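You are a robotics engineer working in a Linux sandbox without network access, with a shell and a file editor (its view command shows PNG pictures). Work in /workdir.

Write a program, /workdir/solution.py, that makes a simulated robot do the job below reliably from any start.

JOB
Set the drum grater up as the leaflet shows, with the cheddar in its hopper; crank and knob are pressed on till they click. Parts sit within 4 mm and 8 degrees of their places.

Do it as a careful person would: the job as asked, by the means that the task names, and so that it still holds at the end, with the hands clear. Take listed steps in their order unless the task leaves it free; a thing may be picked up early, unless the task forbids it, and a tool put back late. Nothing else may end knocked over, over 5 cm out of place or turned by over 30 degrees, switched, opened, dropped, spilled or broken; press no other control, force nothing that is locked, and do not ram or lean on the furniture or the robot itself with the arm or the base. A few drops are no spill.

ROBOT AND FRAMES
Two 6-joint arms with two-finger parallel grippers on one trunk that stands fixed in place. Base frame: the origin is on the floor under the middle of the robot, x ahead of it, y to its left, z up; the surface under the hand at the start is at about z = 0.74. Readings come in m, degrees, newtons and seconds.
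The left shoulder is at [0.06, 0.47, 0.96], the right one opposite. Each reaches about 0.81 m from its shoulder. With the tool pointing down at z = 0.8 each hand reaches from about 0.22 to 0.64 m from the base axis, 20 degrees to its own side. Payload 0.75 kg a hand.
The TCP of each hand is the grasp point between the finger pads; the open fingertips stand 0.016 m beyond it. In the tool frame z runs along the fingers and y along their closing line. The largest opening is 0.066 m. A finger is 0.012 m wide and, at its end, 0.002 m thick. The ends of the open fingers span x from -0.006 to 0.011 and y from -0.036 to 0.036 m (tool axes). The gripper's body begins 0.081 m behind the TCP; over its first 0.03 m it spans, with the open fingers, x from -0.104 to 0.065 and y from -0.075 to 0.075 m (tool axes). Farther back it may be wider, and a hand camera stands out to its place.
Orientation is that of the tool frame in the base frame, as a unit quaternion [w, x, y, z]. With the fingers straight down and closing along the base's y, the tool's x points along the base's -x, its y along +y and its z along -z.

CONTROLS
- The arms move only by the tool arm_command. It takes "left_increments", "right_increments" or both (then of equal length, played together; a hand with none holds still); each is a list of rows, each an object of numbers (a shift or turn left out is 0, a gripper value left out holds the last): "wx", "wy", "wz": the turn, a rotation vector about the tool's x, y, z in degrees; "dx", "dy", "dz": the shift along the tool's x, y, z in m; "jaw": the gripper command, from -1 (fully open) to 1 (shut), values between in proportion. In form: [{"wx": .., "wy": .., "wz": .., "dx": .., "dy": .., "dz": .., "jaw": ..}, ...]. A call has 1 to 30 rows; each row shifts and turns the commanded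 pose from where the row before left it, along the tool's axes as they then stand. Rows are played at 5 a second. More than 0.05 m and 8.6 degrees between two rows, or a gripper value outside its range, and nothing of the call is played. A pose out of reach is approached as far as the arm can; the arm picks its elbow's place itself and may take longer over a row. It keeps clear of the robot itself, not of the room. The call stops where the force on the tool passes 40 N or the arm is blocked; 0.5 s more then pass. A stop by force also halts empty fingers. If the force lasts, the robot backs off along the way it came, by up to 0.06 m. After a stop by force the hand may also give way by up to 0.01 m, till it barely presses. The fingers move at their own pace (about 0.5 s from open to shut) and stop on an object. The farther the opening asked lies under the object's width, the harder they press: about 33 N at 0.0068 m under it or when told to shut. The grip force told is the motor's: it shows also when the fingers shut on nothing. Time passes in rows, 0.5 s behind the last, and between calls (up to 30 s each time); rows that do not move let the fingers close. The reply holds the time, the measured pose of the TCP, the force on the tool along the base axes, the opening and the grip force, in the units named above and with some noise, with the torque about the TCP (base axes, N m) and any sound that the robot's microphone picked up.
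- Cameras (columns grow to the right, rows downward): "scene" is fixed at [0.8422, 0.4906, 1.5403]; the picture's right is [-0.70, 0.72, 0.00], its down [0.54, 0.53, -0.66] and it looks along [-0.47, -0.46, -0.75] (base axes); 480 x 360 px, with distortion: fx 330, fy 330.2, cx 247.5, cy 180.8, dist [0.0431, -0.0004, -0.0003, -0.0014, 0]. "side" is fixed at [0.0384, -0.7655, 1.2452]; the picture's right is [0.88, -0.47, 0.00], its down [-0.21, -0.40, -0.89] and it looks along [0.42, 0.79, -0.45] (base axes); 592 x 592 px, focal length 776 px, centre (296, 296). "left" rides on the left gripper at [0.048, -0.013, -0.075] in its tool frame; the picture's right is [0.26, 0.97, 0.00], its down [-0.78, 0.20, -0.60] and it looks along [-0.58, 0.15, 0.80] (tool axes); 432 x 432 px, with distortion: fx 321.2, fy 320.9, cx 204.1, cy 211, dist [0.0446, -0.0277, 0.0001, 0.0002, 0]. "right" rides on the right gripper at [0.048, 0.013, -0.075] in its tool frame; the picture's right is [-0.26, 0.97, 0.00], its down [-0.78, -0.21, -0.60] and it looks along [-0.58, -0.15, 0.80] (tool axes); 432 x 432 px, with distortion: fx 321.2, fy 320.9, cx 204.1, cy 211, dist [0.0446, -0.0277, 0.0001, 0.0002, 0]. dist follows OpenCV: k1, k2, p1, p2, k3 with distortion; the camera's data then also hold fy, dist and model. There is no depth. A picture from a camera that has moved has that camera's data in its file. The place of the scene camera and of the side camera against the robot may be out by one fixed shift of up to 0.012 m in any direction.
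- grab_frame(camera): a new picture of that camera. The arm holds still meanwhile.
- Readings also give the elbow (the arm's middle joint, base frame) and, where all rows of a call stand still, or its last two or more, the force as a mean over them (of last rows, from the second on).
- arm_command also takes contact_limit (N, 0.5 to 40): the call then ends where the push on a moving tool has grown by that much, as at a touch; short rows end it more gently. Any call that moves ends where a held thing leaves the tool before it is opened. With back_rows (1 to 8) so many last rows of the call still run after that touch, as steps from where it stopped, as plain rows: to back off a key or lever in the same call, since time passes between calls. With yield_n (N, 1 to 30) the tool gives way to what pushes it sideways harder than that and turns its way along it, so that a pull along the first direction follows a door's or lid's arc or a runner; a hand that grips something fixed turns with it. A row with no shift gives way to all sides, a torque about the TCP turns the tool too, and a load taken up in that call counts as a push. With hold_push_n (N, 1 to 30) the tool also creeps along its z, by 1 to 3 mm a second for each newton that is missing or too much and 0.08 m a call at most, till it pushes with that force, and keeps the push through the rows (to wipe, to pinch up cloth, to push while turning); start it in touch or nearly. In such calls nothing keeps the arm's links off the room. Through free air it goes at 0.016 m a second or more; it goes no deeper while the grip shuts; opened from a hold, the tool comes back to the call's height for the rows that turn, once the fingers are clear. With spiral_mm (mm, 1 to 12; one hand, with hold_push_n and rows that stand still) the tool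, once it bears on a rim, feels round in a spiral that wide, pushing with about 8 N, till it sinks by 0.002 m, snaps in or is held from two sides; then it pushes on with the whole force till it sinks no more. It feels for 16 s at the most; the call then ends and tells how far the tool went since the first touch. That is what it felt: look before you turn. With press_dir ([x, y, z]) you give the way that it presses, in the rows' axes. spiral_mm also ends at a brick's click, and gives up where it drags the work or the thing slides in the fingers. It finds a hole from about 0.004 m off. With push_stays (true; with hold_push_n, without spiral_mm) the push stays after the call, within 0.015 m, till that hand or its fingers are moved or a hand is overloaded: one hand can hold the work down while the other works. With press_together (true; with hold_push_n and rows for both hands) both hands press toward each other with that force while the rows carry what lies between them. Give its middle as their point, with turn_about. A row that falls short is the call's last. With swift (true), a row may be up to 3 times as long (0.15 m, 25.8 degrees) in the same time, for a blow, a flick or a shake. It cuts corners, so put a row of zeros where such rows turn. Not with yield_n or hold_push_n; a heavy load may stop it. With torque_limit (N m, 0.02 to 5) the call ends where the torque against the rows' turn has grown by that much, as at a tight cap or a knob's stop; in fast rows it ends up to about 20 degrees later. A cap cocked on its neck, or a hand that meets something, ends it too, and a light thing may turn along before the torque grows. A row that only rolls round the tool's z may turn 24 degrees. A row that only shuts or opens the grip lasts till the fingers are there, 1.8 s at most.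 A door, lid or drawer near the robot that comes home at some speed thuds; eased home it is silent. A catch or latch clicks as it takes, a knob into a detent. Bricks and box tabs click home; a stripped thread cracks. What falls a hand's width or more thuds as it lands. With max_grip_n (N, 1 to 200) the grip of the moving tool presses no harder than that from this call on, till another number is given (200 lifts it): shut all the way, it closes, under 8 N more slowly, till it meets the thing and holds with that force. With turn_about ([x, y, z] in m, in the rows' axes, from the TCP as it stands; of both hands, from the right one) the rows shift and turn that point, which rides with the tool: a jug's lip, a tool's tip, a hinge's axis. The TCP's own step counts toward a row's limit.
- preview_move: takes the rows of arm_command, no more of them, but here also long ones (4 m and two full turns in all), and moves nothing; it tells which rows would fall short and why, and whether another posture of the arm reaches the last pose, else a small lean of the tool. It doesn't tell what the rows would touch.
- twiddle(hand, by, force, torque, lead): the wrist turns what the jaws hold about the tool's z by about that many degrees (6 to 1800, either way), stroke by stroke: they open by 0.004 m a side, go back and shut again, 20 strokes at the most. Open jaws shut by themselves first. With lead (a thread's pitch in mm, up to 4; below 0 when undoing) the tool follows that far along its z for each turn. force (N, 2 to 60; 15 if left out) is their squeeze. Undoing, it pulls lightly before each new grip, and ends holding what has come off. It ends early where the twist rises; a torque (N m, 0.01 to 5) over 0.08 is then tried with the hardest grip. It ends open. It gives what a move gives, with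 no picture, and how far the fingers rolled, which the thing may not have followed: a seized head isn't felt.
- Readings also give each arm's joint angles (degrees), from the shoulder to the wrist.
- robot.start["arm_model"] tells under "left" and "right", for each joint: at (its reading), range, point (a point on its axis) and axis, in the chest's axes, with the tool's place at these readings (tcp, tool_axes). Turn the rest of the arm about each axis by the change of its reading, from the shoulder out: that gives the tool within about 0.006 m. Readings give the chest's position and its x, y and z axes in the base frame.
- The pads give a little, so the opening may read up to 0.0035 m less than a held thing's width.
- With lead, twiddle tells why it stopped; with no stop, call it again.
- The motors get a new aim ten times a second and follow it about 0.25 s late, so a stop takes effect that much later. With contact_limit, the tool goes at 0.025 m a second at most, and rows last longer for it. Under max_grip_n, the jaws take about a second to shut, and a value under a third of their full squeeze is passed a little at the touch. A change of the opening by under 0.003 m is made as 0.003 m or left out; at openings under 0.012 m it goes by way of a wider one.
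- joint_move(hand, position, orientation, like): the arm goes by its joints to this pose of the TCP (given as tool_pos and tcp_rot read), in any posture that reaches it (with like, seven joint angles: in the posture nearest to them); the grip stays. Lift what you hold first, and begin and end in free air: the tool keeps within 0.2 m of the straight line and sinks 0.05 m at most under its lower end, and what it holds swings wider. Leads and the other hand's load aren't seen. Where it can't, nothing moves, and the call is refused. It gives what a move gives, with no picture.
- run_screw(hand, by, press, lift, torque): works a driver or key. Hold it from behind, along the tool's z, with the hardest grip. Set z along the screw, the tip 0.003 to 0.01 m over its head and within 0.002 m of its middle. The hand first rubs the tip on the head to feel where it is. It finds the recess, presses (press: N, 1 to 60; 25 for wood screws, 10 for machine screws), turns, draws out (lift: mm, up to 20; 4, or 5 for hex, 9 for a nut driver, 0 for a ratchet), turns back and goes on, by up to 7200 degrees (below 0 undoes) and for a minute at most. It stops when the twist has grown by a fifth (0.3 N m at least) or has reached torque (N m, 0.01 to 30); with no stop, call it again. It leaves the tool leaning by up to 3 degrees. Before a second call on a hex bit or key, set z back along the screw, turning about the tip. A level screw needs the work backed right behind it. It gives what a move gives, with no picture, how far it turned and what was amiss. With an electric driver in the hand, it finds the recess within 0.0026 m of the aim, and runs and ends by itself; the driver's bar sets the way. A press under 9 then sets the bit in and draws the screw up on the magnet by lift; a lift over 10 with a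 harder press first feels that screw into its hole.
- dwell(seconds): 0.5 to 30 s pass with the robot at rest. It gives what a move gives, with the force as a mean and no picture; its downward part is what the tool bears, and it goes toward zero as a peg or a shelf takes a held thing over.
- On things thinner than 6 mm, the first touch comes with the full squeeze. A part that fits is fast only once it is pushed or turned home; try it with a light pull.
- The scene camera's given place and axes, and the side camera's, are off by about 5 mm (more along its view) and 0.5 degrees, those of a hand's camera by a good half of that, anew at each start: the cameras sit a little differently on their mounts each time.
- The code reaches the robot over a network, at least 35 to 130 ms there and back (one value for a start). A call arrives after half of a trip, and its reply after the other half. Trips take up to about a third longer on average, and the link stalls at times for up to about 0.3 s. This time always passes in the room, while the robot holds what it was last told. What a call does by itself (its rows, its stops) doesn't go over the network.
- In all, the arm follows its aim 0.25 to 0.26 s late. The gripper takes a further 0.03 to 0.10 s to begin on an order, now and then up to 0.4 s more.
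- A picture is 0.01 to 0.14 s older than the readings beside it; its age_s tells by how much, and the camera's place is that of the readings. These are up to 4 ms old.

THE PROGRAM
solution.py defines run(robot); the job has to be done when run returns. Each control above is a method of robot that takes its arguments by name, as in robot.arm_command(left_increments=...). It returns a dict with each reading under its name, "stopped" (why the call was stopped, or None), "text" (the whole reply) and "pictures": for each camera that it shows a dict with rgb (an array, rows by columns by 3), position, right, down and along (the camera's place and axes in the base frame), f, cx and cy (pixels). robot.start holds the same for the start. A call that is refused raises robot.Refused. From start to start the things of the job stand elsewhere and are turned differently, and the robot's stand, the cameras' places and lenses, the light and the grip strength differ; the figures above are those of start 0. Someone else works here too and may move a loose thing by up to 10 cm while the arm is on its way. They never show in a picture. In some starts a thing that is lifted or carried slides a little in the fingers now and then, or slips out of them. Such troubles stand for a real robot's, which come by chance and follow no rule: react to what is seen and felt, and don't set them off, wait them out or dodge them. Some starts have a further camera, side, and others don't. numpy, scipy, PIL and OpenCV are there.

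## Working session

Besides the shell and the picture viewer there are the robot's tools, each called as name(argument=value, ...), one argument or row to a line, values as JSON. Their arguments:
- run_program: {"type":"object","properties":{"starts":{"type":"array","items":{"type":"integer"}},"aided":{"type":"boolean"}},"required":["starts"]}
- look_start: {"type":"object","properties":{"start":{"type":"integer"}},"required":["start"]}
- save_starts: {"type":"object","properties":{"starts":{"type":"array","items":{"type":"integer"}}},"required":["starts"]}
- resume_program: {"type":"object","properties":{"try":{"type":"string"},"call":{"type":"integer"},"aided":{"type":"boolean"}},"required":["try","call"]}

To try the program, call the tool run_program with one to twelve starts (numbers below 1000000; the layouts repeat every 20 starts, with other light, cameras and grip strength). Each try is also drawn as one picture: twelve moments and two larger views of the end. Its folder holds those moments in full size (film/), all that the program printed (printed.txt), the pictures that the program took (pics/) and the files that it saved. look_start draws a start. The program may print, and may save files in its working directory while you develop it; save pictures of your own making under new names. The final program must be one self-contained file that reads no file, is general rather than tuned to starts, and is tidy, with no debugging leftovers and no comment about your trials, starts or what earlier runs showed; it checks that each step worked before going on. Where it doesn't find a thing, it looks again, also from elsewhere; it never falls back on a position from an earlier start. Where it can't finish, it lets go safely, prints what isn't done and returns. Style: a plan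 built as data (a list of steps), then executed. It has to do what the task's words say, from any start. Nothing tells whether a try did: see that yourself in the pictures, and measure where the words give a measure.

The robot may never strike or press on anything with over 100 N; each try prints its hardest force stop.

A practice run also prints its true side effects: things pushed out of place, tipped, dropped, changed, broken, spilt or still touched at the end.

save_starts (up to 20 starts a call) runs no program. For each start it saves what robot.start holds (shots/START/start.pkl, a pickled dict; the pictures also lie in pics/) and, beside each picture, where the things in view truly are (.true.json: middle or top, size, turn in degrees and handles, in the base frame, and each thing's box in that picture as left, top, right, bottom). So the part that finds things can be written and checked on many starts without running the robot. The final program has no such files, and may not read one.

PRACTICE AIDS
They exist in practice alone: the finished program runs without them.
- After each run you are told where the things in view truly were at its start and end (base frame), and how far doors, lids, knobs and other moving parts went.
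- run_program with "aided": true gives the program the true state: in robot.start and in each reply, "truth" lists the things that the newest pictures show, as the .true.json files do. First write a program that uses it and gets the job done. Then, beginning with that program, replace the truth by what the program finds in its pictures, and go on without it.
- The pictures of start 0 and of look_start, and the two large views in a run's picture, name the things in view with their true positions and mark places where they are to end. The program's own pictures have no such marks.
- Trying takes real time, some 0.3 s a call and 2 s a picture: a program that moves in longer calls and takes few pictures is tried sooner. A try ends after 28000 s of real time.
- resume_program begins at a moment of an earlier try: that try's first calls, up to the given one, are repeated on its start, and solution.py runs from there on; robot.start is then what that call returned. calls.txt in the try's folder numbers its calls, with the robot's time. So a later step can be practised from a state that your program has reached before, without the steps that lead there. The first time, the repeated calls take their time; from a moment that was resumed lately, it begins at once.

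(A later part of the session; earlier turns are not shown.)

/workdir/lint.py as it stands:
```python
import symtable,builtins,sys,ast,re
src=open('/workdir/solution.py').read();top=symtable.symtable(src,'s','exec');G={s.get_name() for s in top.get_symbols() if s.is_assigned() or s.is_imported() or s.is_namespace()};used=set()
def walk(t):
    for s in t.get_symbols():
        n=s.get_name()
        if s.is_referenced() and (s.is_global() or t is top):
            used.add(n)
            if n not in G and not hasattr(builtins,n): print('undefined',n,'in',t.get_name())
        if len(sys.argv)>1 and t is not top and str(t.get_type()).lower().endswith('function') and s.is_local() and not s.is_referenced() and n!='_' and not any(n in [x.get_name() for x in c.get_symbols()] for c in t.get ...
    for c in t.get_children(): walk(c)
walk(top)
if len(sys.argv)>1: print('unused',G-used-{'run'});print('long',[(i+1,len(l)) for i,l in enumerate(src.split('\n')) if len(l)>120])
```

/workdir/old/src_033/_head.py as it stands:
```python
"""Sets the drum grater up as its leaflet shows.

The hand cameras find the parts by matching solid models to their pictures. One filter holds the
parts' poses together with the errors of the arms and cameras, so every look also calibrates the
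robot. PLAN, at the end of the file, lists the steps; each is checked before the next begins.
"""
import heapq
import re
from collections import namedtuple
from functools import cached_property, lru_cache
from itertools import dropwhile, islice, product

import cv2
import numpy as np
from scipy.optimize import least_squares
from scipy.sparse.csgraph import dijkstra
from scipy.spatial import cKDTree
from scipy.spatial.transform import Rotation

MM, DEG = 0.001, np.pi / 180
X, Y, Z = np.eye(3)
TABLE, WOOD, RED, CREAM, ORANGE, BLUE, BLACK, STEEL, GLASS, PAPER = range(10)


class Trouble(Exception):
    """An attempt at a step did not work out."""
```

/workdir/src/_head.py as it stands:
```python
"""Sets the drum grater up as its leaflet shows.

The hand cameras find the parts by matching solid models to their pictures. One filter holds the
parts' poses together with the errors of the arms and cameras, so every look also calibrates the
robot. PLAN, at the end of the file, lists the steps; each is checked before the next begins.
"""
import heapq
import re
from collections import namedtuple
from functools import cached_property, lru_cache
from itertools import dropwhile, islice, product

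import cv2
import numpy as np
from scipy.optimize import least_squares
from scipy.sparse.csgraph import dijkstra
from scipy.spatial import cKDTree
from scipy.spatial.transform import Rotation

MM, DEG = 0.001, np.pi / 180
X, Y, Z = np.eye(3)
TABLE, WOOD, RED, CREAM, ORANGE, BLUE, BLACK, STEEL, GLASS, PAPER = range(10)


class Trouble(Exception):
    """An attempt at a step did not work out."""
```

```bash
cd /workdir && cat src/l_base.py; grep -v "steer\|likeness\|bearings\|choose" runs/038_start56/log.txt | sed -n '/state knob call 29/,$p' | cut -c1-330 | head -120
```

```text
# ---------------------------------------------------------------- the base

def plan_stroke(belief, goal):
    """The hand, the grasp and the base's poses for the stroke that takes the base farthest toward a goal."""
    T = belief.pose('base')
    way = delta(goal, T) * (1, 1, 0, 0, 0, 1)
    # The base clings to the table and turns less than the hand does, the more so the less it slides.
    lag = 14 * DEG * np.exp(-np.linalg.norm(way[:3]) / 0.06)
    way[5] += np.clip(2 * way[5], -lag, lag)
    count = int(max(np.linalg.norm(way[:3]) / 0.015, abs(way[5]) / (8 * DEG))) + 1
    poses = np.array([nudged(T, way * k / count) for k in range(count + 1)])
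    options = []
    for side, grasp in product(SIDES, grasps('base')):
        tools = poses @ grasp.tool
        q = belief.joints_for(side, tools)
        costs = np.maximum(strain(q), strain(belief.joints_for(side, tools @ shift(0, 0, -BACK_OFF))))
        costs[1:][np.abs(np.diff(q, axis=0)).max(1) > 0.5] = np.inf
        costs = np.maximum.accumulate(costs) + 2 * tools[0, 2, 2] - 0.4 * np.arange(count + 1)
        if tools[0, 2, 2] < -0.5:
            options += [(costs[k], k, side, grasp) for k in range(1, count + 1) if costs[k] < np.inf]
    rooms = {side: Room(belief, side, ('base', OTHER[side])) for side in SIDES}
    for _, k, side, grasp in sorted(options, key=lambda option: option[0]):
        if all(rooms[side].margin(U @ grasp.tool @ shift(0, 0, -back), opening(grasp.width)) > 6 * MM
               for U in poses[:k + 1] for back in (0, BACK_OFF)):
            say('stroke', side, k, count, (T @ grasp.tool)[:3, 2], way / spread(1, 1))  #DEV
            return side, grasp, poses[:k + 1]
    raise Trouble('the base is out of reach')


def drag(rig, side, poses):
    """Pulls the gripped base through some poses; the soft arm is kept taut and led on from where it has got to."""
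    belief, arm = rig.belief, rig.arms[side]
    belief.hang('base', side)
    record = [np.inf] * 3
    for _ in range(2 * len(poses) + 8):
        here = belief.pose('base')
        left = delta(poses[-1], here) * (1, 1, 0, 0, 0, 1)
        steps = max(np.linalg.norm(left[:3]) / 0.012, abs(left[5]) / (6 * DEG))
        taut = arm.told - arm.q - lead(side, arm.q, 0)
        wrench = np.linalg.solve(jacobian(side, arm.q, here[:3, 3]).T, STIFFNESS * taut)  #DEV
        say('   drag', left / spread(1, 1), delta(poses[-1], here)[2:5] / spread(1, 1)[2:5], np.degrees(taut), wrench, arm.force)  #DEV
        crept = abs(here[2, 3] - poses[0][2, 3])
        if steps < 0.7 or crept > 8 * MM:
            break
        if steps > record[-3] - 0.1:
            arm.forget(1)
            raise Trouble('the arm is held up')
        record.append(steps)
        q = rig.line(side, tool_for(belief, 'base', nudged(here, left / max(steps, 1))))[-1]
        rig.send({side: np.linspace(arm.told, q + lead(side, q, 0) + 0.85 * taut, 4)[1:]})


def base_placed(rig, name, leeway=1.4):
    distance, angle = apart(workplace(rig.belief), rig.belief.pose(name))
    return distance < 0.017 * leeway and angle < 7.5 * leeway or seated(rig.belief, 'post')


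def in_the_way(belief):
    """The loose parts that the base would meet on its way to the workplace."""
    T = belief.pose('base')
    poses = [nudged(T, delta(workplace(belief), T) * share) for share in np.linspace(0, 1, 20)]
    clouds = {name: apply(belief.pose(name), SHAPES[name].edge)
              for name in RESTS if name in belief and belief.parent[name] is None}
    return [name for name, cloud in clouds.items() if min(beyond_slab('base', U, cloud).min() for U in poses) < 4 * MM]


def place_base(rig, name):
    belief = rig.belief
    for other in [*filter(None, map(belief.load, SIDES)), *in_the_way(belief)]:
        put_aside(rig, other)
    for _ in range(6):
        if base_placed(rig, name, 1):
            return
        side, grasp, poses = plan_stroke(belief, workplace(belief))
        seize(rig, side, name, grasp)
        try:
            drag(rig, side, poses)
        finally:
            T = belief.pose(name)
            belief.add(name, on_table(*T[:2, 3], np.arctan2(T[1, 0], T[0, 0])), spread((4, 4, 0.1), (0.02, 0.02, 4)))
            rig.relax(side)
            back_off(rig, side, OPEN)
            find_slab(rig, name)


== state knob call 294 t 607.6 cpu 109 wall 777
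  track knob 0.86/52 rival 0.86 [0.59 0.56] [ 0.02 -0.31  0.41  0.21  0.02 -0.06] [0.03 0.07]
 observe 299 ['left', 'right'] lost [] crank[-0.1  0.6  0.9] tilt 90.0/90 knob[0.5 0.2 0.4] tilt 90.1/91
  track knob 0.86/51 rival 0.86 [0.48 0.47] [-0.01 -0.12  0.14  0.06  0.   -0.01] [0.03 0.05]
 observe 302 ['left', 'right'] lost [] crank[-0.4  0.8  0.8] tilt 90.2/90 knob[-0.3  0.1  0.6] tilt 90.0/90
   stroke [-1.72  0.    0.    0.93  2.59 -2.48] [ 0.19 -0.99 -0.13]
   short knob 0.02 [ 0.18 -2.19 -9.04] [ 5.5  3.3 -1.5]
   given way [-0.43  2.67  1.19 -1.29  0.23 -0.79]
   advance knob 0.002 [-0.54  0.36 -2.45 -0.06  0.01  0.01] [-10.5 -11.4   2.7]
   short knob 0.004 [-0.54  0.36 -2.45] [-10.5 -11.4   2.7]
   given way [-0.12  0.79  0.08  0.22 -0.75  0.06]
  track knob 0.85/43 rival 0.86 [0.67 0.65] [-1.4  -1.39 -1.23  0.12  0.07  0.27] [0.08 0.2 ]
 observe 313 ['left', 'right'] lost [] crank[-0.   0.8  0.8] tilt 90.2/90 knob[0.2 0.2 0.1] tilt 90.6/91
SLID knob [ 0.65 -0.11  1.76 -0.48  0.43  0.15]
== state knob call 313 t 639.3 cpu 116 wall 819
handiest crank ((1.91665499755998), 'right') [ 0.87  0.05 -0.5 ]
  !! 315 None right hand out of reach, approached as far as the arm can: row 19 (row 19: the arm would meet the robot's body; short by 0.016 m and 4.0 degrees)
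TROUBLE 315 the arm stopped: out of reach 
== state knob call 316 t 664.6 cpu 130 wall 849
handiest crank ((1.91665499755998), 'right') [ 0.87  0.05 -0.5 ]
  !! 317 None right hand out of reach, approached as far as the arm can: row 3 (row 3: the arm would meet the robot's body; short by 0.01 m and 1.0 degrees)
TROUBLE 317 the arm stopped: out of reach 
== state knob call 318 t 669.4 cpu 132 wall 854
handiest crank ((1.91665499755998), 'right') [ 0.87  0.05 -0.5 ]
  !! 319 None right hand out of reach, approached as far as the arm can: row 1 (row 1: the arm would meet the robot's body; short by 0.011 m and 0.0 degrees)
TROUBLE 319 the arm stopped: out of reach 
== state knob call 320 t 673.2 cpu 134 wall 858
handiest crank ((1.91665499755998), 'right') [ 0.87  0.05 -0.5 ]
  !! 321 None right hand out of reach, approached as far as the arm can: row 1 (row 1: the arm would meet the robot's body; short by 0.01 m and 1.0 degrees)
TROUBLE 321 the arm stopped: out of reach 
== state knob call 322 t 677.4 cpu 136 wall 864
handiest crank ((1.91665499755998), 'right') [ 0.87  0.05 -0.5 ]
  !! 323 None right hand out of reach, approached as far as the arm can: row 4 (row 4: the arm would meet the robot's body; short by 0.01 m and 1.0 degrees)
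TROUBLE 323 the arm stopped: out of reach 
== state knob call 324 t 682.4 cpu 139 wall 873
handiest crank ((1.91665499755998), 'right') [ 0.87  0.05 -0.5 ]
  !! 325 None right hand out of reach, approached as far as the arm can: row 1 (row 1: the arm would meet the robot's body; short by 0.004 m and 1.0 degrees)
TROUBLE 325 the arm stopped: out of reach 
== state knob call 326 t 686.7 cpu 141 wall 880
handiest crank ((1.91665499755998), 'right') [ 0.87  0.05 -0.5 ]
 observe 328 ['right'] lost [] 
  !! 332 None heard: snap
VISE {'crank', 'knob'} 0.0421 0.045 0.041999999999999996 32.9
 observe 336 ['left', 'right'] lost [] 
== state crank call 336 t 706.8 cpu 144 wall 913
  track knob 0.80/42 rival 0.82 [0.66 0.67] [ 0.34  0.29 -0.01  0.03 -0.14  0.16] [0.2  0.24]
 examine 340 knob True knob[ 0.4 -0.2  0.4] tilt 89.9/90
FIT knob 0.3 0.3
SWING 4.676650769508905 ((4.3), 4)
handiest knob ((0.0012996471095271871), 'right') [-0.01  0.18 -0.98]
 observe 342 ['right'] lost [] 
  track knob 0.82/43 rival 0.81 [0.68 0.65] [ 0.27  0.28 -0.04  0.17 -1.26  0.07] [0.29 0.5 ]
 examine 354 knob True knob[ 0.5 -0.4  0.3] tilt 89.7/90
FIT knob 0.3 0.4
SWING 0.032656306312939254 ((0.0), 0)
== state hopper call 354 t 747.7 cpu 150 wall 957
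  track hopper 0.63/294 rival 0.64 [0.6  0.63] [ 0.03 -0.03 -0.01  0.02 -0.13 -0.07] [0.27 0.53]
 examine 358 hopper True hopper[ 0.1 -0.   0.2] tilt 0.1/0
FIT hopper 241.5 25.2
plan hopper [(0), (1)] right [(1.54), (1.51)] tool [-0.23  0.44 -0.87] [-0.02  0.5  -0.86] 0.046
  track hopper 0.63/146 rival 0.63 [0.63 0.65] [-0.01 -0.02  0.01 -0.01 -0.01 -0.01] [0.18 0.16]
 observe 360 ['right'] lost [] barrel[-0.2  0.6  0.4] tilt 0.2/0 hopper[ 0.1 -0.   0.2] tilt 0.1/0
 gripped hopper 0.0448 0.046 33.0
  track hopper 0.64/249 rival 0.64 [0.6  0.62] [-0.13  0.53  0.5  -0.09 -0.1  -0.42] [0.03 0.03]
 observe 365 ['right'] lost [] barrel[-0.3  0.5  0.4] tilt 0.3/0 hopper[-0.4  0.5  1. ] tilt 0.0/0
plan hopper [(0), (1)] right [(0.0), (1.51)] tool [-0.23  0.44 -0.87] [-0.03  0.5  -0.86] 0.0448
== state hopper call 365 t 774.6 cpu 154 wall 989
  track hopper 0.63/356 rival 0.63 [0.42 0.46] [-0.13  0.21 -0.25  0.02  0.02 -0.15] [0.17 0.02]
 observe 369 ['left', 'right'] lost [] barrel[-0.3  0.2  0.5] tilt 0.2/0 hopper[-0.1 -0.3  0.9] tilt 0.3/0
  track hopper 0.64/355 rival 0.64 [0.49 0.5 ] [ 0.   -0.04 -0.17 -0.1   0.03  0.04] [0.07 0.06]
 observe 372 ['left', 'right'] lost [] barrel[-0.2  0.4  0.5] tilt 0.1/0 hopper[0.1 0.3 0.8] tilt 0.3/0
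   stroke [ 0.   -1.17  0.    0.    0.    0.48] [0.05 0.07 1.  ]
   short hopper 0.01 [ 0.17 -0.2  -8.69] [-5.8 -7.9  0.9]
   advance hopper 0.002 [-0.46 -0.1   0.32  0.18  0.    0.04] [14.5 17.1  0. ]
   short hopper 0 [-0.46 -0.1   0.32] [14.5 17.1  0. ]
  track hopper 0.58/253 rival 0.58 [0.44 0.42] [ 0.63  0.15 -0.1   1.12 -0.26 -0.18] [0.09 0.06]
 observe 381 ['left', 'right'] lost [] barrel[0.1 0.4 0.5] tilt 0.1/0 hopper[ 0.4 -0.   0.4] tilt 1.2/0
FIT hopper 0.6 1.2
== state cheddar call 381 t 799.2 cpu 157 wall 1031
  track cheddar 0.79/75 rival 0.76 [0.85 0.89] [ 0.08 -0.09 -0.   -0.   -0.07  0.01] [0.51 1.44]
 examine 385 cheddar True cheddar[ 0.1 -0.8 -0.2] tilt 0.3/0
FIT cheddar 286.3 13.8
plan cheddar [(0), (1)] right [(1.53), (1.83)] tool [ 0.14 -0.48 -0.86] [-0.02  0.51 -0.86] 0.0316
  track cheddar 0.88/35 rival 0.87 [0.71 0.93] [-0.02 -0.05  0.01  0.04  0.04  0.03] [1.25 1.49]
 observe 387 ['right'] lost [] hopper[0.3 0.1 0.5] tilt 0.8/0 cheddar[ 0.1 -0.9 -0.2] tilt 0.2/0
 gripped cheddar 0.031 0.0316 6.7
  track cheddar 0.85/44 rival 0.88 [0.96 0.99] [ 0.42 -1.47 -0.33  1.23  0.16  0.21] [0.13 0.33]
 observe 392 ['right'] lost [] hopper[0.3 0.1 0.5] tilt 0.8/0 cheddar[ 0.2 -2.3 -1.1] tilt 1.2/0
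plan cheddar [(0), (1)] right [(0.0), (1.95)] tool [ 0.14 -0.48 -0.87] [-0.02  0.53 -0.85] 0.031
== state cheddar call 392 t 823.1 cpu 161 wall 1058
  !! 393 stopped in row 6 (right hand): the held thing left the tool; the commanded pose is now the measured one stopped in row 6 (right hand): the held thing left the tool; the commanded pose is now the measured one
TROUBLE 393 the arm stopped: stopped in row 6 (right hand): the held thing left the tool; the commanded pose is now the measured one 
== state cheddar call 394 t 829.0 cpu 162 wall 1066
  track cheddar 0.22/66 rival 0.69 [0.28 0.76] [-0.01 -0.29  0.16  0.9  -1.24 -3.71] [15.77 18.38]
 examine 398 cheddar True cheddar[-3.3 -2.9 -5.1] tilt 0.7/90
FIT cheddar 231.9 41.2
plan cheddar [(0), (1)] right [(1.53), (1.83)] tool [-0.33  0.36 -0.87] [-0.02  0.51 -0.86] 0.0316
  track cheddar 0.67/27 rival 0.69 [0.68 0.75] [-0.13  0.    0.13  0.17 -0.   -0.18] [1.61 0.71]
 observe 400 ['right'] lost [] hopper[0.2 0.1 0.5] tilt 0.8/0 cheddar[-3.5 -3.  -5. ] tilt 0.7/90
 gripped cheddar 0.0491 0.0316 3.7
TROUBLE 409 the fingers missed the cheddar 
== state cheddar call 410 t 864.1 cpu 165 wall 1106
  track cheddar 0.14/56 rival 0.57 [0.13 0.63] [ 0.12  0.18 -0.11  0.2  -0.05  0.12] [10.09  1.26]
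 examine 414 cheddar True cheddar[ 3.2  2.7 -5. ] tilt 0.5/90
FIT cheddar 227.8 40.5
plan cheddar [(0), (1)] right [(2.53), (2.83)] tool [-0.34  0.36 -0.87] [-0.02  0.51 -0.86] 0.0316
  track cheddar 0.70/27 rival 0.71 [0.67 0.71] [-0.1  -0.13  0.17 -0.06  0.09 -0.02] [1.27 0.91]
 observe 417 ['right'] lost [] hopper[0.2 0.1 0.4] tilt 0.8/0 cheddar[ 3.1  2.6 -4.8] tilt 0.6/90
 gripped cheddar 0.04 0.0316 7.4
TROUBLE 427 the arm is held up 
== state cheddar call 429 t 909.4 cpu 170 wall 1152
  track cheddar 0.30/56 rival 0.37 [0.22 0.37] [-0.3   0.18  0.05 -0.14  0.21  0.19] [4.43 7.55]
  found cheddar [0.8  0.79 0.69 0.69]
  RIVAL cheddar 0.25 ((0.018728904553594015), (4.290127298370275))
  track cheddar 0.85/84 rival 0.80 [0.73 0.77] [-0.02  0.07 -0.25 -0.01  0.05 -0.08] [0.26 0.1 ]
 examine 433 cheddar True cheddar[ 0.2 -0.6 -0.3] tilt 0.1/0
FIT cheddar 222.2 44.7
plan cheddar [(0), (1)] right [(2.53), (2.79)] tool [-0.36  0.34 -0.87] [-0.02  0.51 -0.86] 0.0316
  track cheddar 0.94/28 rival 0.95 [0.74 1.01] [-0.25 -0.18  0.05  0.03 -0.02  0.11] [1.14 3.17]
 observe 435 ['right'] lost [] hopper[0.3 0.  0.4] tilt 0.8/0 cheddar[-0.1 -0.8 -0.2] tilt 0.1/0
```

```bash
cd /workdir && grep -v "steer\|likeness\|bearings\|choose" runs/038_start55/log.txt | sed -n '/state bowl/,/state post/p' | cut -c1-200 | grep -v "track" | head -70; echo; grep -v "steer\|likeness\|bearings\|choose" runs/038_start54/log.txt | sed -n '/state post/,/state barrel/p' | cut -c1-200 | head -64
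```

```text
== state bowl call 47 t 114.1 cpu 44 wall 228
 examine 51 bowl True bowl[0.1 0.1 0.1] tilt 0.1/0
FIT bowl 405.1 0.2
plan bowl [(0), (1)] left [(1.5), (1.5)] tool [ 0.12 -0.02 -0.99] [ 0.08 -0.09 -0.99] 0.0035
 observe 53 ['left'] lost [] base[-0.2 -0.4  1.6] tilt 0.0/0 bowl[0.2 0.2 0.2] tilt 0.2/0
 gripped bowl 0.0021 0.0035 32.8
 observe 58 ['left'] lost [] base[-0.2 -0.4  1.6] tilt 0.0/0 bowl[-0.2  1.5  1.7] tilt 0.3/1
plan bowl [(0), (1)] left [(0.0), (1.5)] tool [ 0.12 -0.02 -0.99] [ 0.07 -0.09 -0.99] 0.0021
== state bowl call 58 t 136.4 cpu 46 wall 248
 observe 62 ['left', 'right'] lost [] base[-0.6 -1.1  1.6] tilt 0.0/0 bowl[-1.3 -1.9  2.1] tilt 1.9/1
TROUBLE 62 the bowl has shifted in the fingers 
== state bowl call 63 t 148.8 cpu 47 wall 263
plan bowl [(0), (1)] left [(0.0), (1.5)] tool [ 0.07 -0.09 -0.99] [ 0.08 -0.11 -0.99] 0.0021
== state bowl call 63 t 148.8 cpu 47 wall 263
 observe 67 ['left', 'right'] lost [] base[-0.6 -1.1  1.6] tilt 0.0/0 bowl[-1.5 -2.1  1.6] tilt 0.3/0
 observe 70 ['left', 'right'] lost [] base[-0.5 -0.6  1.6] tilt 0.0/0 bowl[-1.4 -2.2  2.3] tilt 0.3/0
   stroke [ 0.   -1.04  0.    0.    0.    0.  ] [ 0.25 -0.3   1.  ]
   short bowl 0.004 [-0.03  1.55 -1.97] [-6.   6.9  5.7]
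   advance bowl 0.002 [-1.3   1.26  2.16  0.29  0.11 -0.05] [ 0.3 -4.8 17.2]
   short bowl 0 [-1.3   1.26  2.16] [ 0.3 -4.8 17.2]
   advance bowl 0.005 [-1.36  1.37  2.17 -0.05  0.17 -0.14] [-2.3  2.2 19.3]
   short bowl 0 [-1.36  1.37  2.17] [-2.3  2.2 19.3]
   advance bowl 0.008 [-1.92  1.57  2.17  0.01  0.38 -0.16] [-2.1  1.1 22.9]
   short bowl 0 [-1.92  1.57  2.17] [-2.1  1.1 22.9]
MISS bowl 1
 observe 79 ['left', 'right'] lost [] base[-0.3 -0.7  1.6] tilt 0.0/0 bowl[-1.9 -2.1  2.5] tilt 0.3/0
   stroke [ 0.   -1.17  0.    0.    0.    0.  ] [ 0.25 -0.3   1.  ]
   short bowl 0.004 [-0.2   1.44 -1.71] [-9.4  9.5  4. ]
MISS bowl 1
 observe 84 ['left', 'right'] lost [] base[-0.3 -0.8  1.6] tilt 0.0/0 bowl[-1.7 -2.1  1.8] tilt 0.3/1
   stroke [ 0.   -1.11  0.    0.    0.    0.  ] [ 0.26 -0.29  1.  ]
   short bowl 0.004 [-1.04 -0.65  1.56] [-5.8  9.1  8.6]
MISS bowl 1
 observe 90 ['left', 'right'] lost [] base[-0.2 -0.7  1.6] tilt 0.0/0 bowl[-1.7 -2.4  2.1] tilt 0.3/0
   stroke [ 0.   -0.94  0.    0.    0.    0.  ] [ 0.25 -0.3   1.  ]
   short bowl 0.004 [ 0.34  1.61 -1.89] [-9.1 11.1  3.9]
   advance bowl 0.002 [-1.22  1.16  2.31  0.19  0.16 -0.13] [ 1.6 -6.  15.7]
   short bowl 0 [-1.22  1.16  2.31] [ 1.6 -6.  15.7]
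   advance bowl 0.005 [-1.78  1.44  2.71 -0.04  0.56 -0.16] [-3.7  2.1 19.2]
   short bowl 0 [-1.78  1.44  2.71] [-3.7  2.1 19.2]
   advance bowl 0.008 [-1.67  1.8   2.71  0.01  0.57 -0.32] [-8.1  8.2 18.5]
   short bowl 0 [-1.67  1.8   2.71] [-8.1  8.2 18.5]
MISS bowl 1
 observe 99 ['left', 'right'] lost [] base[-0.1 -0.8  1.6] tilt 0.0/0 bowl[-1.8 -2.2  2.8] tilt 0.4/0
   stroke [ 0.   -0.98  0.    0.    0.    0.  ] [ 0.25 -0.3   1.  ]
   short bowl 0.004 [-1.5   0.08  0.54] [-11.7  12.9   6.9]
MISS bowl 1
 observe 105 ['left', 'right'] lost [] base[-0.1 -0.9  1.6] tilt 0.0/0 bowl[-1.4 -2.5  2.6] tilt 0.2/0
   stroke [ 0.   -1.18  0.    0.    0.    0.  ] [ 0.25 -0.3   1.  ]
   short bowl 0.004 [-0.61 -0.43  1.7 ] [-6.6  9.2  7.7]
MISS bowl 1
 observe 110 ['left', 'right'] lost [] base[-0.1 -0.9  1.6] tilt 0.0/0 bowl[-1.2 -2.1  2.7] tilt 0.1/0
   stroke [ 0.   -1.14  0.    0.    0.    0.  ] [ 0.25 -0.3   1.  ]
   short bowl 0.004 [-0.61  1.51 -1.36] [-3.6  4.2  7.3]
MISS bowl 1
TROUBLE 114 the bowl does not go in 
== state bowl call 115 t 208.5 cpu 53 wall 344
doubt base
 slab base[-0.3 -0.5  1.6] tilt 0.0/0
doubt bowl
plan bowl [(0), (1)] left [(0.0), (1.5)] tool [ 0.08 -0.12 -0.99] [-0.14 -0.02 -0.99] 0.0021
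 observe 120 ['left'] lost ['bowl'] base[-0.3 -0.5  1.6] tilt 0.0/0 bowl[-2.5  5.9 11.7] tilt 0.6/4
 observe 121 ['left'] lost [] base[-0.3 -0.5  1.6] tilt 0.0/0 bowl[-0.7  2.1  2.8] tilt 3.2/4
   advance bowl 0.002 [ 4.63 -2.05  0.05 -0.47 -0.93  0.  ] [11.2  1.7 10.6]
 examine 130 bowl True bowl[-0.5  0.6  0. ] tilt 0.1/0
FIT bowl 461.2 0.5
plan bowl [(0), (1)] left [(1.5), (1.5)] tool [-0.12 -0.03 -0.99] [ 0.08 -0.09 -0.99] 0.0035
 observe 132 ['left'] lost [] base[-0.3 -0.5  1.6] tilt 0.0/0 bowl[-0.6  0.5  0. ] tilt 0.1/0
 gripped bowl 0.0021 0.0035 32.6
 observe 137 ['left'] lost [] base[-0.3 -0.5  1.6] tilt 0.0/0 bowl[-0.9  0.9  0.3] tilt 0.6/0

== state post call 124 t 272.6 cpu 61 wall 394
  track post 0.87/104 rival 0.87 [0.69 0.71] [-0.23 -0.01  0.01  0.11  0.18 -0.16] [0.16 0.1 ]
 examine 128 post True post[ 0.1 -0.4  0.3] tilt 0.1/0
FIT post 159.0 36.1
plan post [(0), (1)] right [(1.5), (1.5)] tool [ 0.27  0.21 -0.94] [-0.01  0.34 -0.94] 0.032
  track post 0.85/83 rival 0.87 [0.4  0.69] [-0.    0.17  0.11  0.03  0.01 -0.11] [1.14 0.31]
 observe 131 ['right'] lost [] base[ 0.5 -0.2  1.7] tilt 0.0/0 post[ 0.1 -0.3  0.4] tilt 0.0/0
 gripped post 0.0309 0.032 33.0
  track post 0.47/103 rival 0.45 [0.25 0.28] [-1.56 -1.19 -0.81 -2.18  2.59  0.73] [0.96 2.02]
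 observe 136 ['right'] lost ['post'] base[ 0.4 -0.3  1.7] tilt 0.0/0 post[-0.2 -0.8 21.6] tilt 0.1/0
  track post 0.45/105 rival 0.41 [0.3  0.26] [-1.66 -1.11 -0.62 -1.64  2.69  0.02] [1.78 1.96]
 observe 137 ['right'] lost ['post'] base[ 0.4 -0.4  1.7] tilt 0.0/0 post[-0.3 -0.8 21.5] tilt 0.1/0
plan post [(0), (1)] right [(0.0), (1.5)] tool [ 0.27  0.21 -0.94] [-0.01  0.34 -0.94] 0.0309
== state post call 137 t 298.2 cpu 64 wall 417
  track post 0.38/138 rival 0.34 [0.35 0.41] [ 0.74 -1.08 -2.48 -1.53 -1.29 -0.91] [1.24 1.68]
 observe 141 ['left', 'right'] lost ['post'] base[ 0.2 -0.7  1.7] tilt 0.0/0 post[-1.2 -1.  21.2] tilt 0.4/1
  track post 0.37/140 rival 0.39 [0.34 0.5 ] [ 0.52 -0.99 -2.39 -1.52 -0.95 -0.23] [14.98  3.6 ]
 observe 143 ['left', 'right'] lost ['post'] base[ 0.2 -0.7  1.7] tilt 0.0/0 post[-1.2 -1.1 21.1] tilt 0.5/1
TROUBLE 143 the post has shifted in the fingers 
== state post call 144 t 310.5 cpu 66 wall 433
doubt post
plan post [(0), (83)] right [(0.0), (1.5)] tool [ 0.    0.35 -0.94] [ 0.3   0.17 -0.94] 0.0309
  track post 0.34/104 rival 0.36 [0.41 0.47] [-1.52 -1.29 -0.87 -1.87  2.57  0.02] [3.4  5.08]
 observe 146 ['right'] lost ['post'] base[ 0.2 -0.7  1.7] tilt 0.0/0 post[ 0.2  0.5 21.2] tilt 0.2/1
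  track post 0.32/103 rival 0.66 [0.44 0.71] [-1.81 -1.4  -0.29 -1.86  2.47 -0.02] [19.79  4.38]
 observe 147 ['right'] lost [] base[ 0.2 -0.7  1.7] tilt 0.0/0 post[0.5 0.1 0.9] tilt 0.5/1
   advance post 0.002 [-1.27 -3.94  1.09 -0.94  0.24  0.3 ] [-8.4 -5.   9.8]
   advance post 0.005 [-1.25 -3.94  1.08 -0.94  0.23  0.27] [-1.5 -3.2 10.1]
  track post 0.88/143 rival 0.87 [0.74 0.8 ] [-0.75  0.28  0.28 -0.    0.83  0.47] [0.29 0.04]
 examine 157 post True post[ 0.2 -0.3  0.2] tilt 0.2/0
FIT post 367.8 29.0
plan post [(0), (1)] right [(1.51), (1.5)] tool [ 0.3   0.18 -0.94] [-0.01  0.34 -0.94] 0.032
  track post 0.83/84 rival 0.81 [0.72 0.84] [-0.01  0.01  0.02  0.02 -0.04  0.07] [0.81 0.32]
 observe 159 ['right'] lost [] base[ 0.1 -0.6  1.7] tilt 0.0/0 post[ 0.2 -0.3  0.2] tilt 0.2/0
 gripped post 0.0309 0.032 33.2
  track post 0.85/105 rival 0.85 [0.87 0.88] [-0.09 -0.31  0.27  0.01 -0.06 -0.48] [0.03 0.01]
 observe 164 ['right'] lost [] base[ 0.1 -0.6  1.7] tilt 0.0/0 post[ 0.6 -0.   0.3] tilt 0.2/0
plan post [(0), (1)] right [(0.0), (1.5)] tool [ 0.3   0.18 -0.94] [-0.01  0.34 -0.94] 0.0309
== state post call 164 t 346.4 cpu 70 wall 469
  track post 0.44/145 rival 0.84 [0.46 0.85] [-0.23 -1.47 -1.58 -1.68  0.1   0.11] [4.95 2.59]
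 observe 168 ['left', 'right'] lost [] base[ 0.2 -0.7  1.7] tilt 0.0/0 post[-0.  -0.9  0.6] tilt 1.5/1
TROUBLE 168 the post has shifted in the fingers 
== state post call 169 t 356.2 cpu 72 wall 482
plan post [(0), (1)] right [(0.0), (1.5)] tool [-0.01  0.35 -0.94] [-0.01  0.33 -0.94] 0.0309
== state post call 169 t 356.2 cpu 73 wall 482
  track post 0.84/142 rival 0.84 [0.82 0.83] [-0.09 -0.    0.01  0.09 -0.04  0.03] [0.04 0.06]
 observe 173 ['left', 'right'] lost [] base[ 0.2 -0.5  1.7] tilt 0.0/0 post[-0.1 -1.1  0.8] tilt 0.4/1
  track post 0.85/139 rival 0.86 [0.82 0.81] [-0.07 -0.    0.04 -0.    0.03  0.02] [0.03 0.03]
 observe 176 ['left', 'right'] lost [] base[ 0.2 -0.5  1.7] tilt 0.0/0 post[-0.5 -0.7  1. ] tilt 0.5/1
   stroke [ 0.  -1.1  0.   0.   0.   0.5] [0.16 0.26 1.  ]
   short post 0.022 [ 0.67  0.85 -6.99] [1.5 0.8 4.6]
   advance post 0.002 [ 0.29 -0.8   1.06 -0.1  -0.18  0.08] [ 6.3  8.8 13.1]
   short post 0 [ 0.29 -0.8   1.06] [ 6.3  8.8 13.1]
  track post 0.86/111 rival 0.85 [0.81 0.82] [-0.3  -0.05  0.72 -0.12  0.15  0.29] [0.09 0.08]
 observe 185 ['left', 'right'] lost [] base[ 0.2 -0.3  1.7] tilt 0.0/0 post[ 0.  -0.3  0.8] tilt 0.2/0
FIT post 0.7 0.4
== state barrel call 185 t 374.4 cpu 75 wall 503
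```

```bash
cd /workdir && ls && wc -l src/* && cat build.sh && cat ed.py
```

```text
__pycache__
b1.pkl
build.sh
cs.py
dev.py
e.py
e1.py
e2.py
e3.py
e4.py
ed.py
ex
fing.pkl
fitdim.py
g0.py
g1.py
kin0.py
lg.sh
lint.py
lint2.py
m2.py
mk.py
mont.py
o0.txt
o1.txt
old
pics
resume.txt
runs
shots
sm.sh
sm2.py
solution.py
src
start0
sv
t1.py
t10.py
t11.py
t12.py
t13.py
t14.py
t15.py
t16.py
t17.py
t18.py
t19.py
t2.py
t20.py
t21.py
t22.py
t23.py
t24.py
t25.py
t26.py
t27.py
t28.py
t29.py
t3.py
t30.py
t31.py
t32.py
t33.py
t34.py
t35.py
t36.py
t37.py
t4.py
t40.py
t41.py
t41.txt
t42.py
t42a.txt
t42b.txt
t43.py
t43.txt
t43a.txt
t43b.txt
t44.py
t44.txt
t44a.txt
t44b.txt
t45.py
t5.py
t6.py
t7.py
t8.py
t9.py
v
x0.py
x1.py
    27 src/_head.py
   304 src/a_geom.py
    77 src/b_models.py
    65 src/c_kin.py
   142 src/d_belief.py
   257 src/e_vision.py
   280 src/f_find.py
   208 src/g_rig.py
   191 src/h_plan.py
   186 src/i_grasp.py
   252 src/j_see.py
   132 src/k_hand.py
    85 src/l_base.py
   297 src/m_fit.py
    73 src/y_dev.py
   105 src/z_main.py
  2681 total
#!/bin/bash
# build.sh dev [extra files] | final
cd /workdir
if [ "$1" = final ]; then cat src/_head.py src/[a-x]_*.py src/z_*.py | grep -v '#DEV' > solution.py
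else shift; (echo "import os;os.environ['OPENBLAS_NUM_THREADS']='1'"; cat src/_head.py src/[a-z]_*.py "$@") > solution.py; fi
python3 -m py_compile solution.py
python3 lint.py
def sub(f,*pairs):
    p='/workdir/src/'+[x for x in __import__('os').listdir('/workdir/src') if x.startswith(f)][0];s=open(p).read()
    for a,b in zip(pairs[::2],pairs[1::2]):
        assert s.count(a)==1,(s.count(a),a);s=s.replace(a,b)
    open(p,'w').write(s)
def cut(f,a,b,new):
    p='/workdir/src/'+[x for x in __import__('os').listdir('/workdir/src') if x.startswith(f)][0];s=open(p).read()
    i=s.index(a);j=s.index(b,i+1) if b else len(s);open(p,'w').write(s[:i]+new+s[j:])
```

```bash
cd /workdir && cat src/z_main.py
```

```text
# ---------------------------------------------------------------- the plan

Step = namedtuple('Step', 'words part do done')


def looked_over(rig, subject):
    return subject in rig.checked


def in_seat(rig, name):
    return seated(rig.belief, name)


def pressed_on(rig, name):
    return name in rig.clicked and seated(rig.belief, name)


def hangs_plumb(rig, name):
    return name in rig.checked and abs(knob_spot(rig.belief)[1]) < 3.8 * MM


PLAN = [
    Step('look the table over', 'table', survey, looked_over),
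    Step('stand the base as the leaflet shows it', 'base', place_base, base_placed),
    Step('set the bowl in the ring of the base', 'bowl', fit, in_seat),
    Step('stand the post in the socket', 'post', fit, in_seat),
    Step('set the barrel on the post', 'barrel', fit, in_seat),
    Step('slide the drum into the barrel', 'drum', fit, in_seat),
    Step('slide the crank onto the shaft', 'crank', slide_on, in_seat),
    Step('press the crank on till it clicks', 'crank', press_crank, pressed_on),
    Step('slide the knob onto the pin', 'knob', slide_on, in_seat),
    Step('press the knob on till it clicks', 'knob', press_knob, pressed_on),
    Step('let the crank hang straight down', 'crank', true_crank, hangs_plumb),
    Step('set the hopper in the barrel', 'hopper', fit, in_seat),
    Step('put the cheddar into the hopper', 'cheddar', fit, in_seat),
    Step('set the pusher on the cheddar', 'pusher', fit, in_seat),
    Step('look the grater over', 'grater', look_over, looked_over),
]
ATTEMPTS = 8


def recover(rig):
    """Takes the push out of the arms, notes what has fallen, and draws empty hands back."""
    belief = rig.belief
    rig.relax(*SIDES)
    for side, arm in rig.arms.items():
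        if not belief.load(side) or has_slipped(rig, side):
            if Room(belief, side).margin_at(arm.q, arm.gap) < 0.012:
                draw_back(rig, side)


def attempt(rig, action, *details):
    """Tries something; if it does not work out, says why and gets the robot clear."""
    try:
        action(rig, *details)
    except (Trouble, rig.robot.Refused, LookupError, ValueError) as trouble:
        print(f'Trouble: {trouble}')
        say('TROUBLE', DEV['calls'], trouble, '' if isinstance(trouble, Trouble) else __import__('traceback').format_exc())  #DEV
        if action is not recover:
            attempt(rig, recover)


def clear_doubt(rig, name):
    """Looks after a thing that was not seen where it should be."""
    say('doubt', name)  #DEV
    if rig.belief.carrier(name):
        put_aside(rig, name)
    elif seated(rig.belief, name):
        find_slab(rig, 'base')
        for part in reversed(rig.belief.lineage(name)):
            if seated(rig.belief, part):
                confirm(rig, part)
    else:
        (find_slab if name in SLABS else locate)(rig, name)


def withdraw(rig):
    """Sets down what the hands still hold, and takes them clear of the table."""
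    for side, put_down in product(SIDES, (put_aside, put_aside, let_go)):
        if rig.belief.load(side):
            attempt(rig, put_down, rig.belief.load(side))
    for side in (*SIDES, *SIDES):
        if not rig.arms[side].is_home():
            attempt(rig, travel, side, HOME)


def open_steps(rig):
    """The plan from the first step on that does not hold."""
    return list(dropwhile(lambda step: step.done(rig, step.part), PLAN))


def run(robot):
    rig, tries = Rig(robot), []
    dev_load(rig)  #DEV
    while (steps := open_steps(rig)) and tries.count(steps[0]) < ATTEMPTS:
        dev_save(rig, steps[0].part)  #DEV
        tries.append(steps[0])
        for name in filter(lambda name: name in rig.doubtful, SHAPES):
            attempt(rig, clear_doubt, name)
        if steps == open_steps(rig):
            attempt(rig, steps[0].do, steps[0].part)
    dev_save(rig, 'end')  #DEV
    withdraw(rig)
    dev_score(rig)  #DEV
    print('Not done: ' + '; '.join(step.words for step in steps) if steps else 'The grater is set up.')
```

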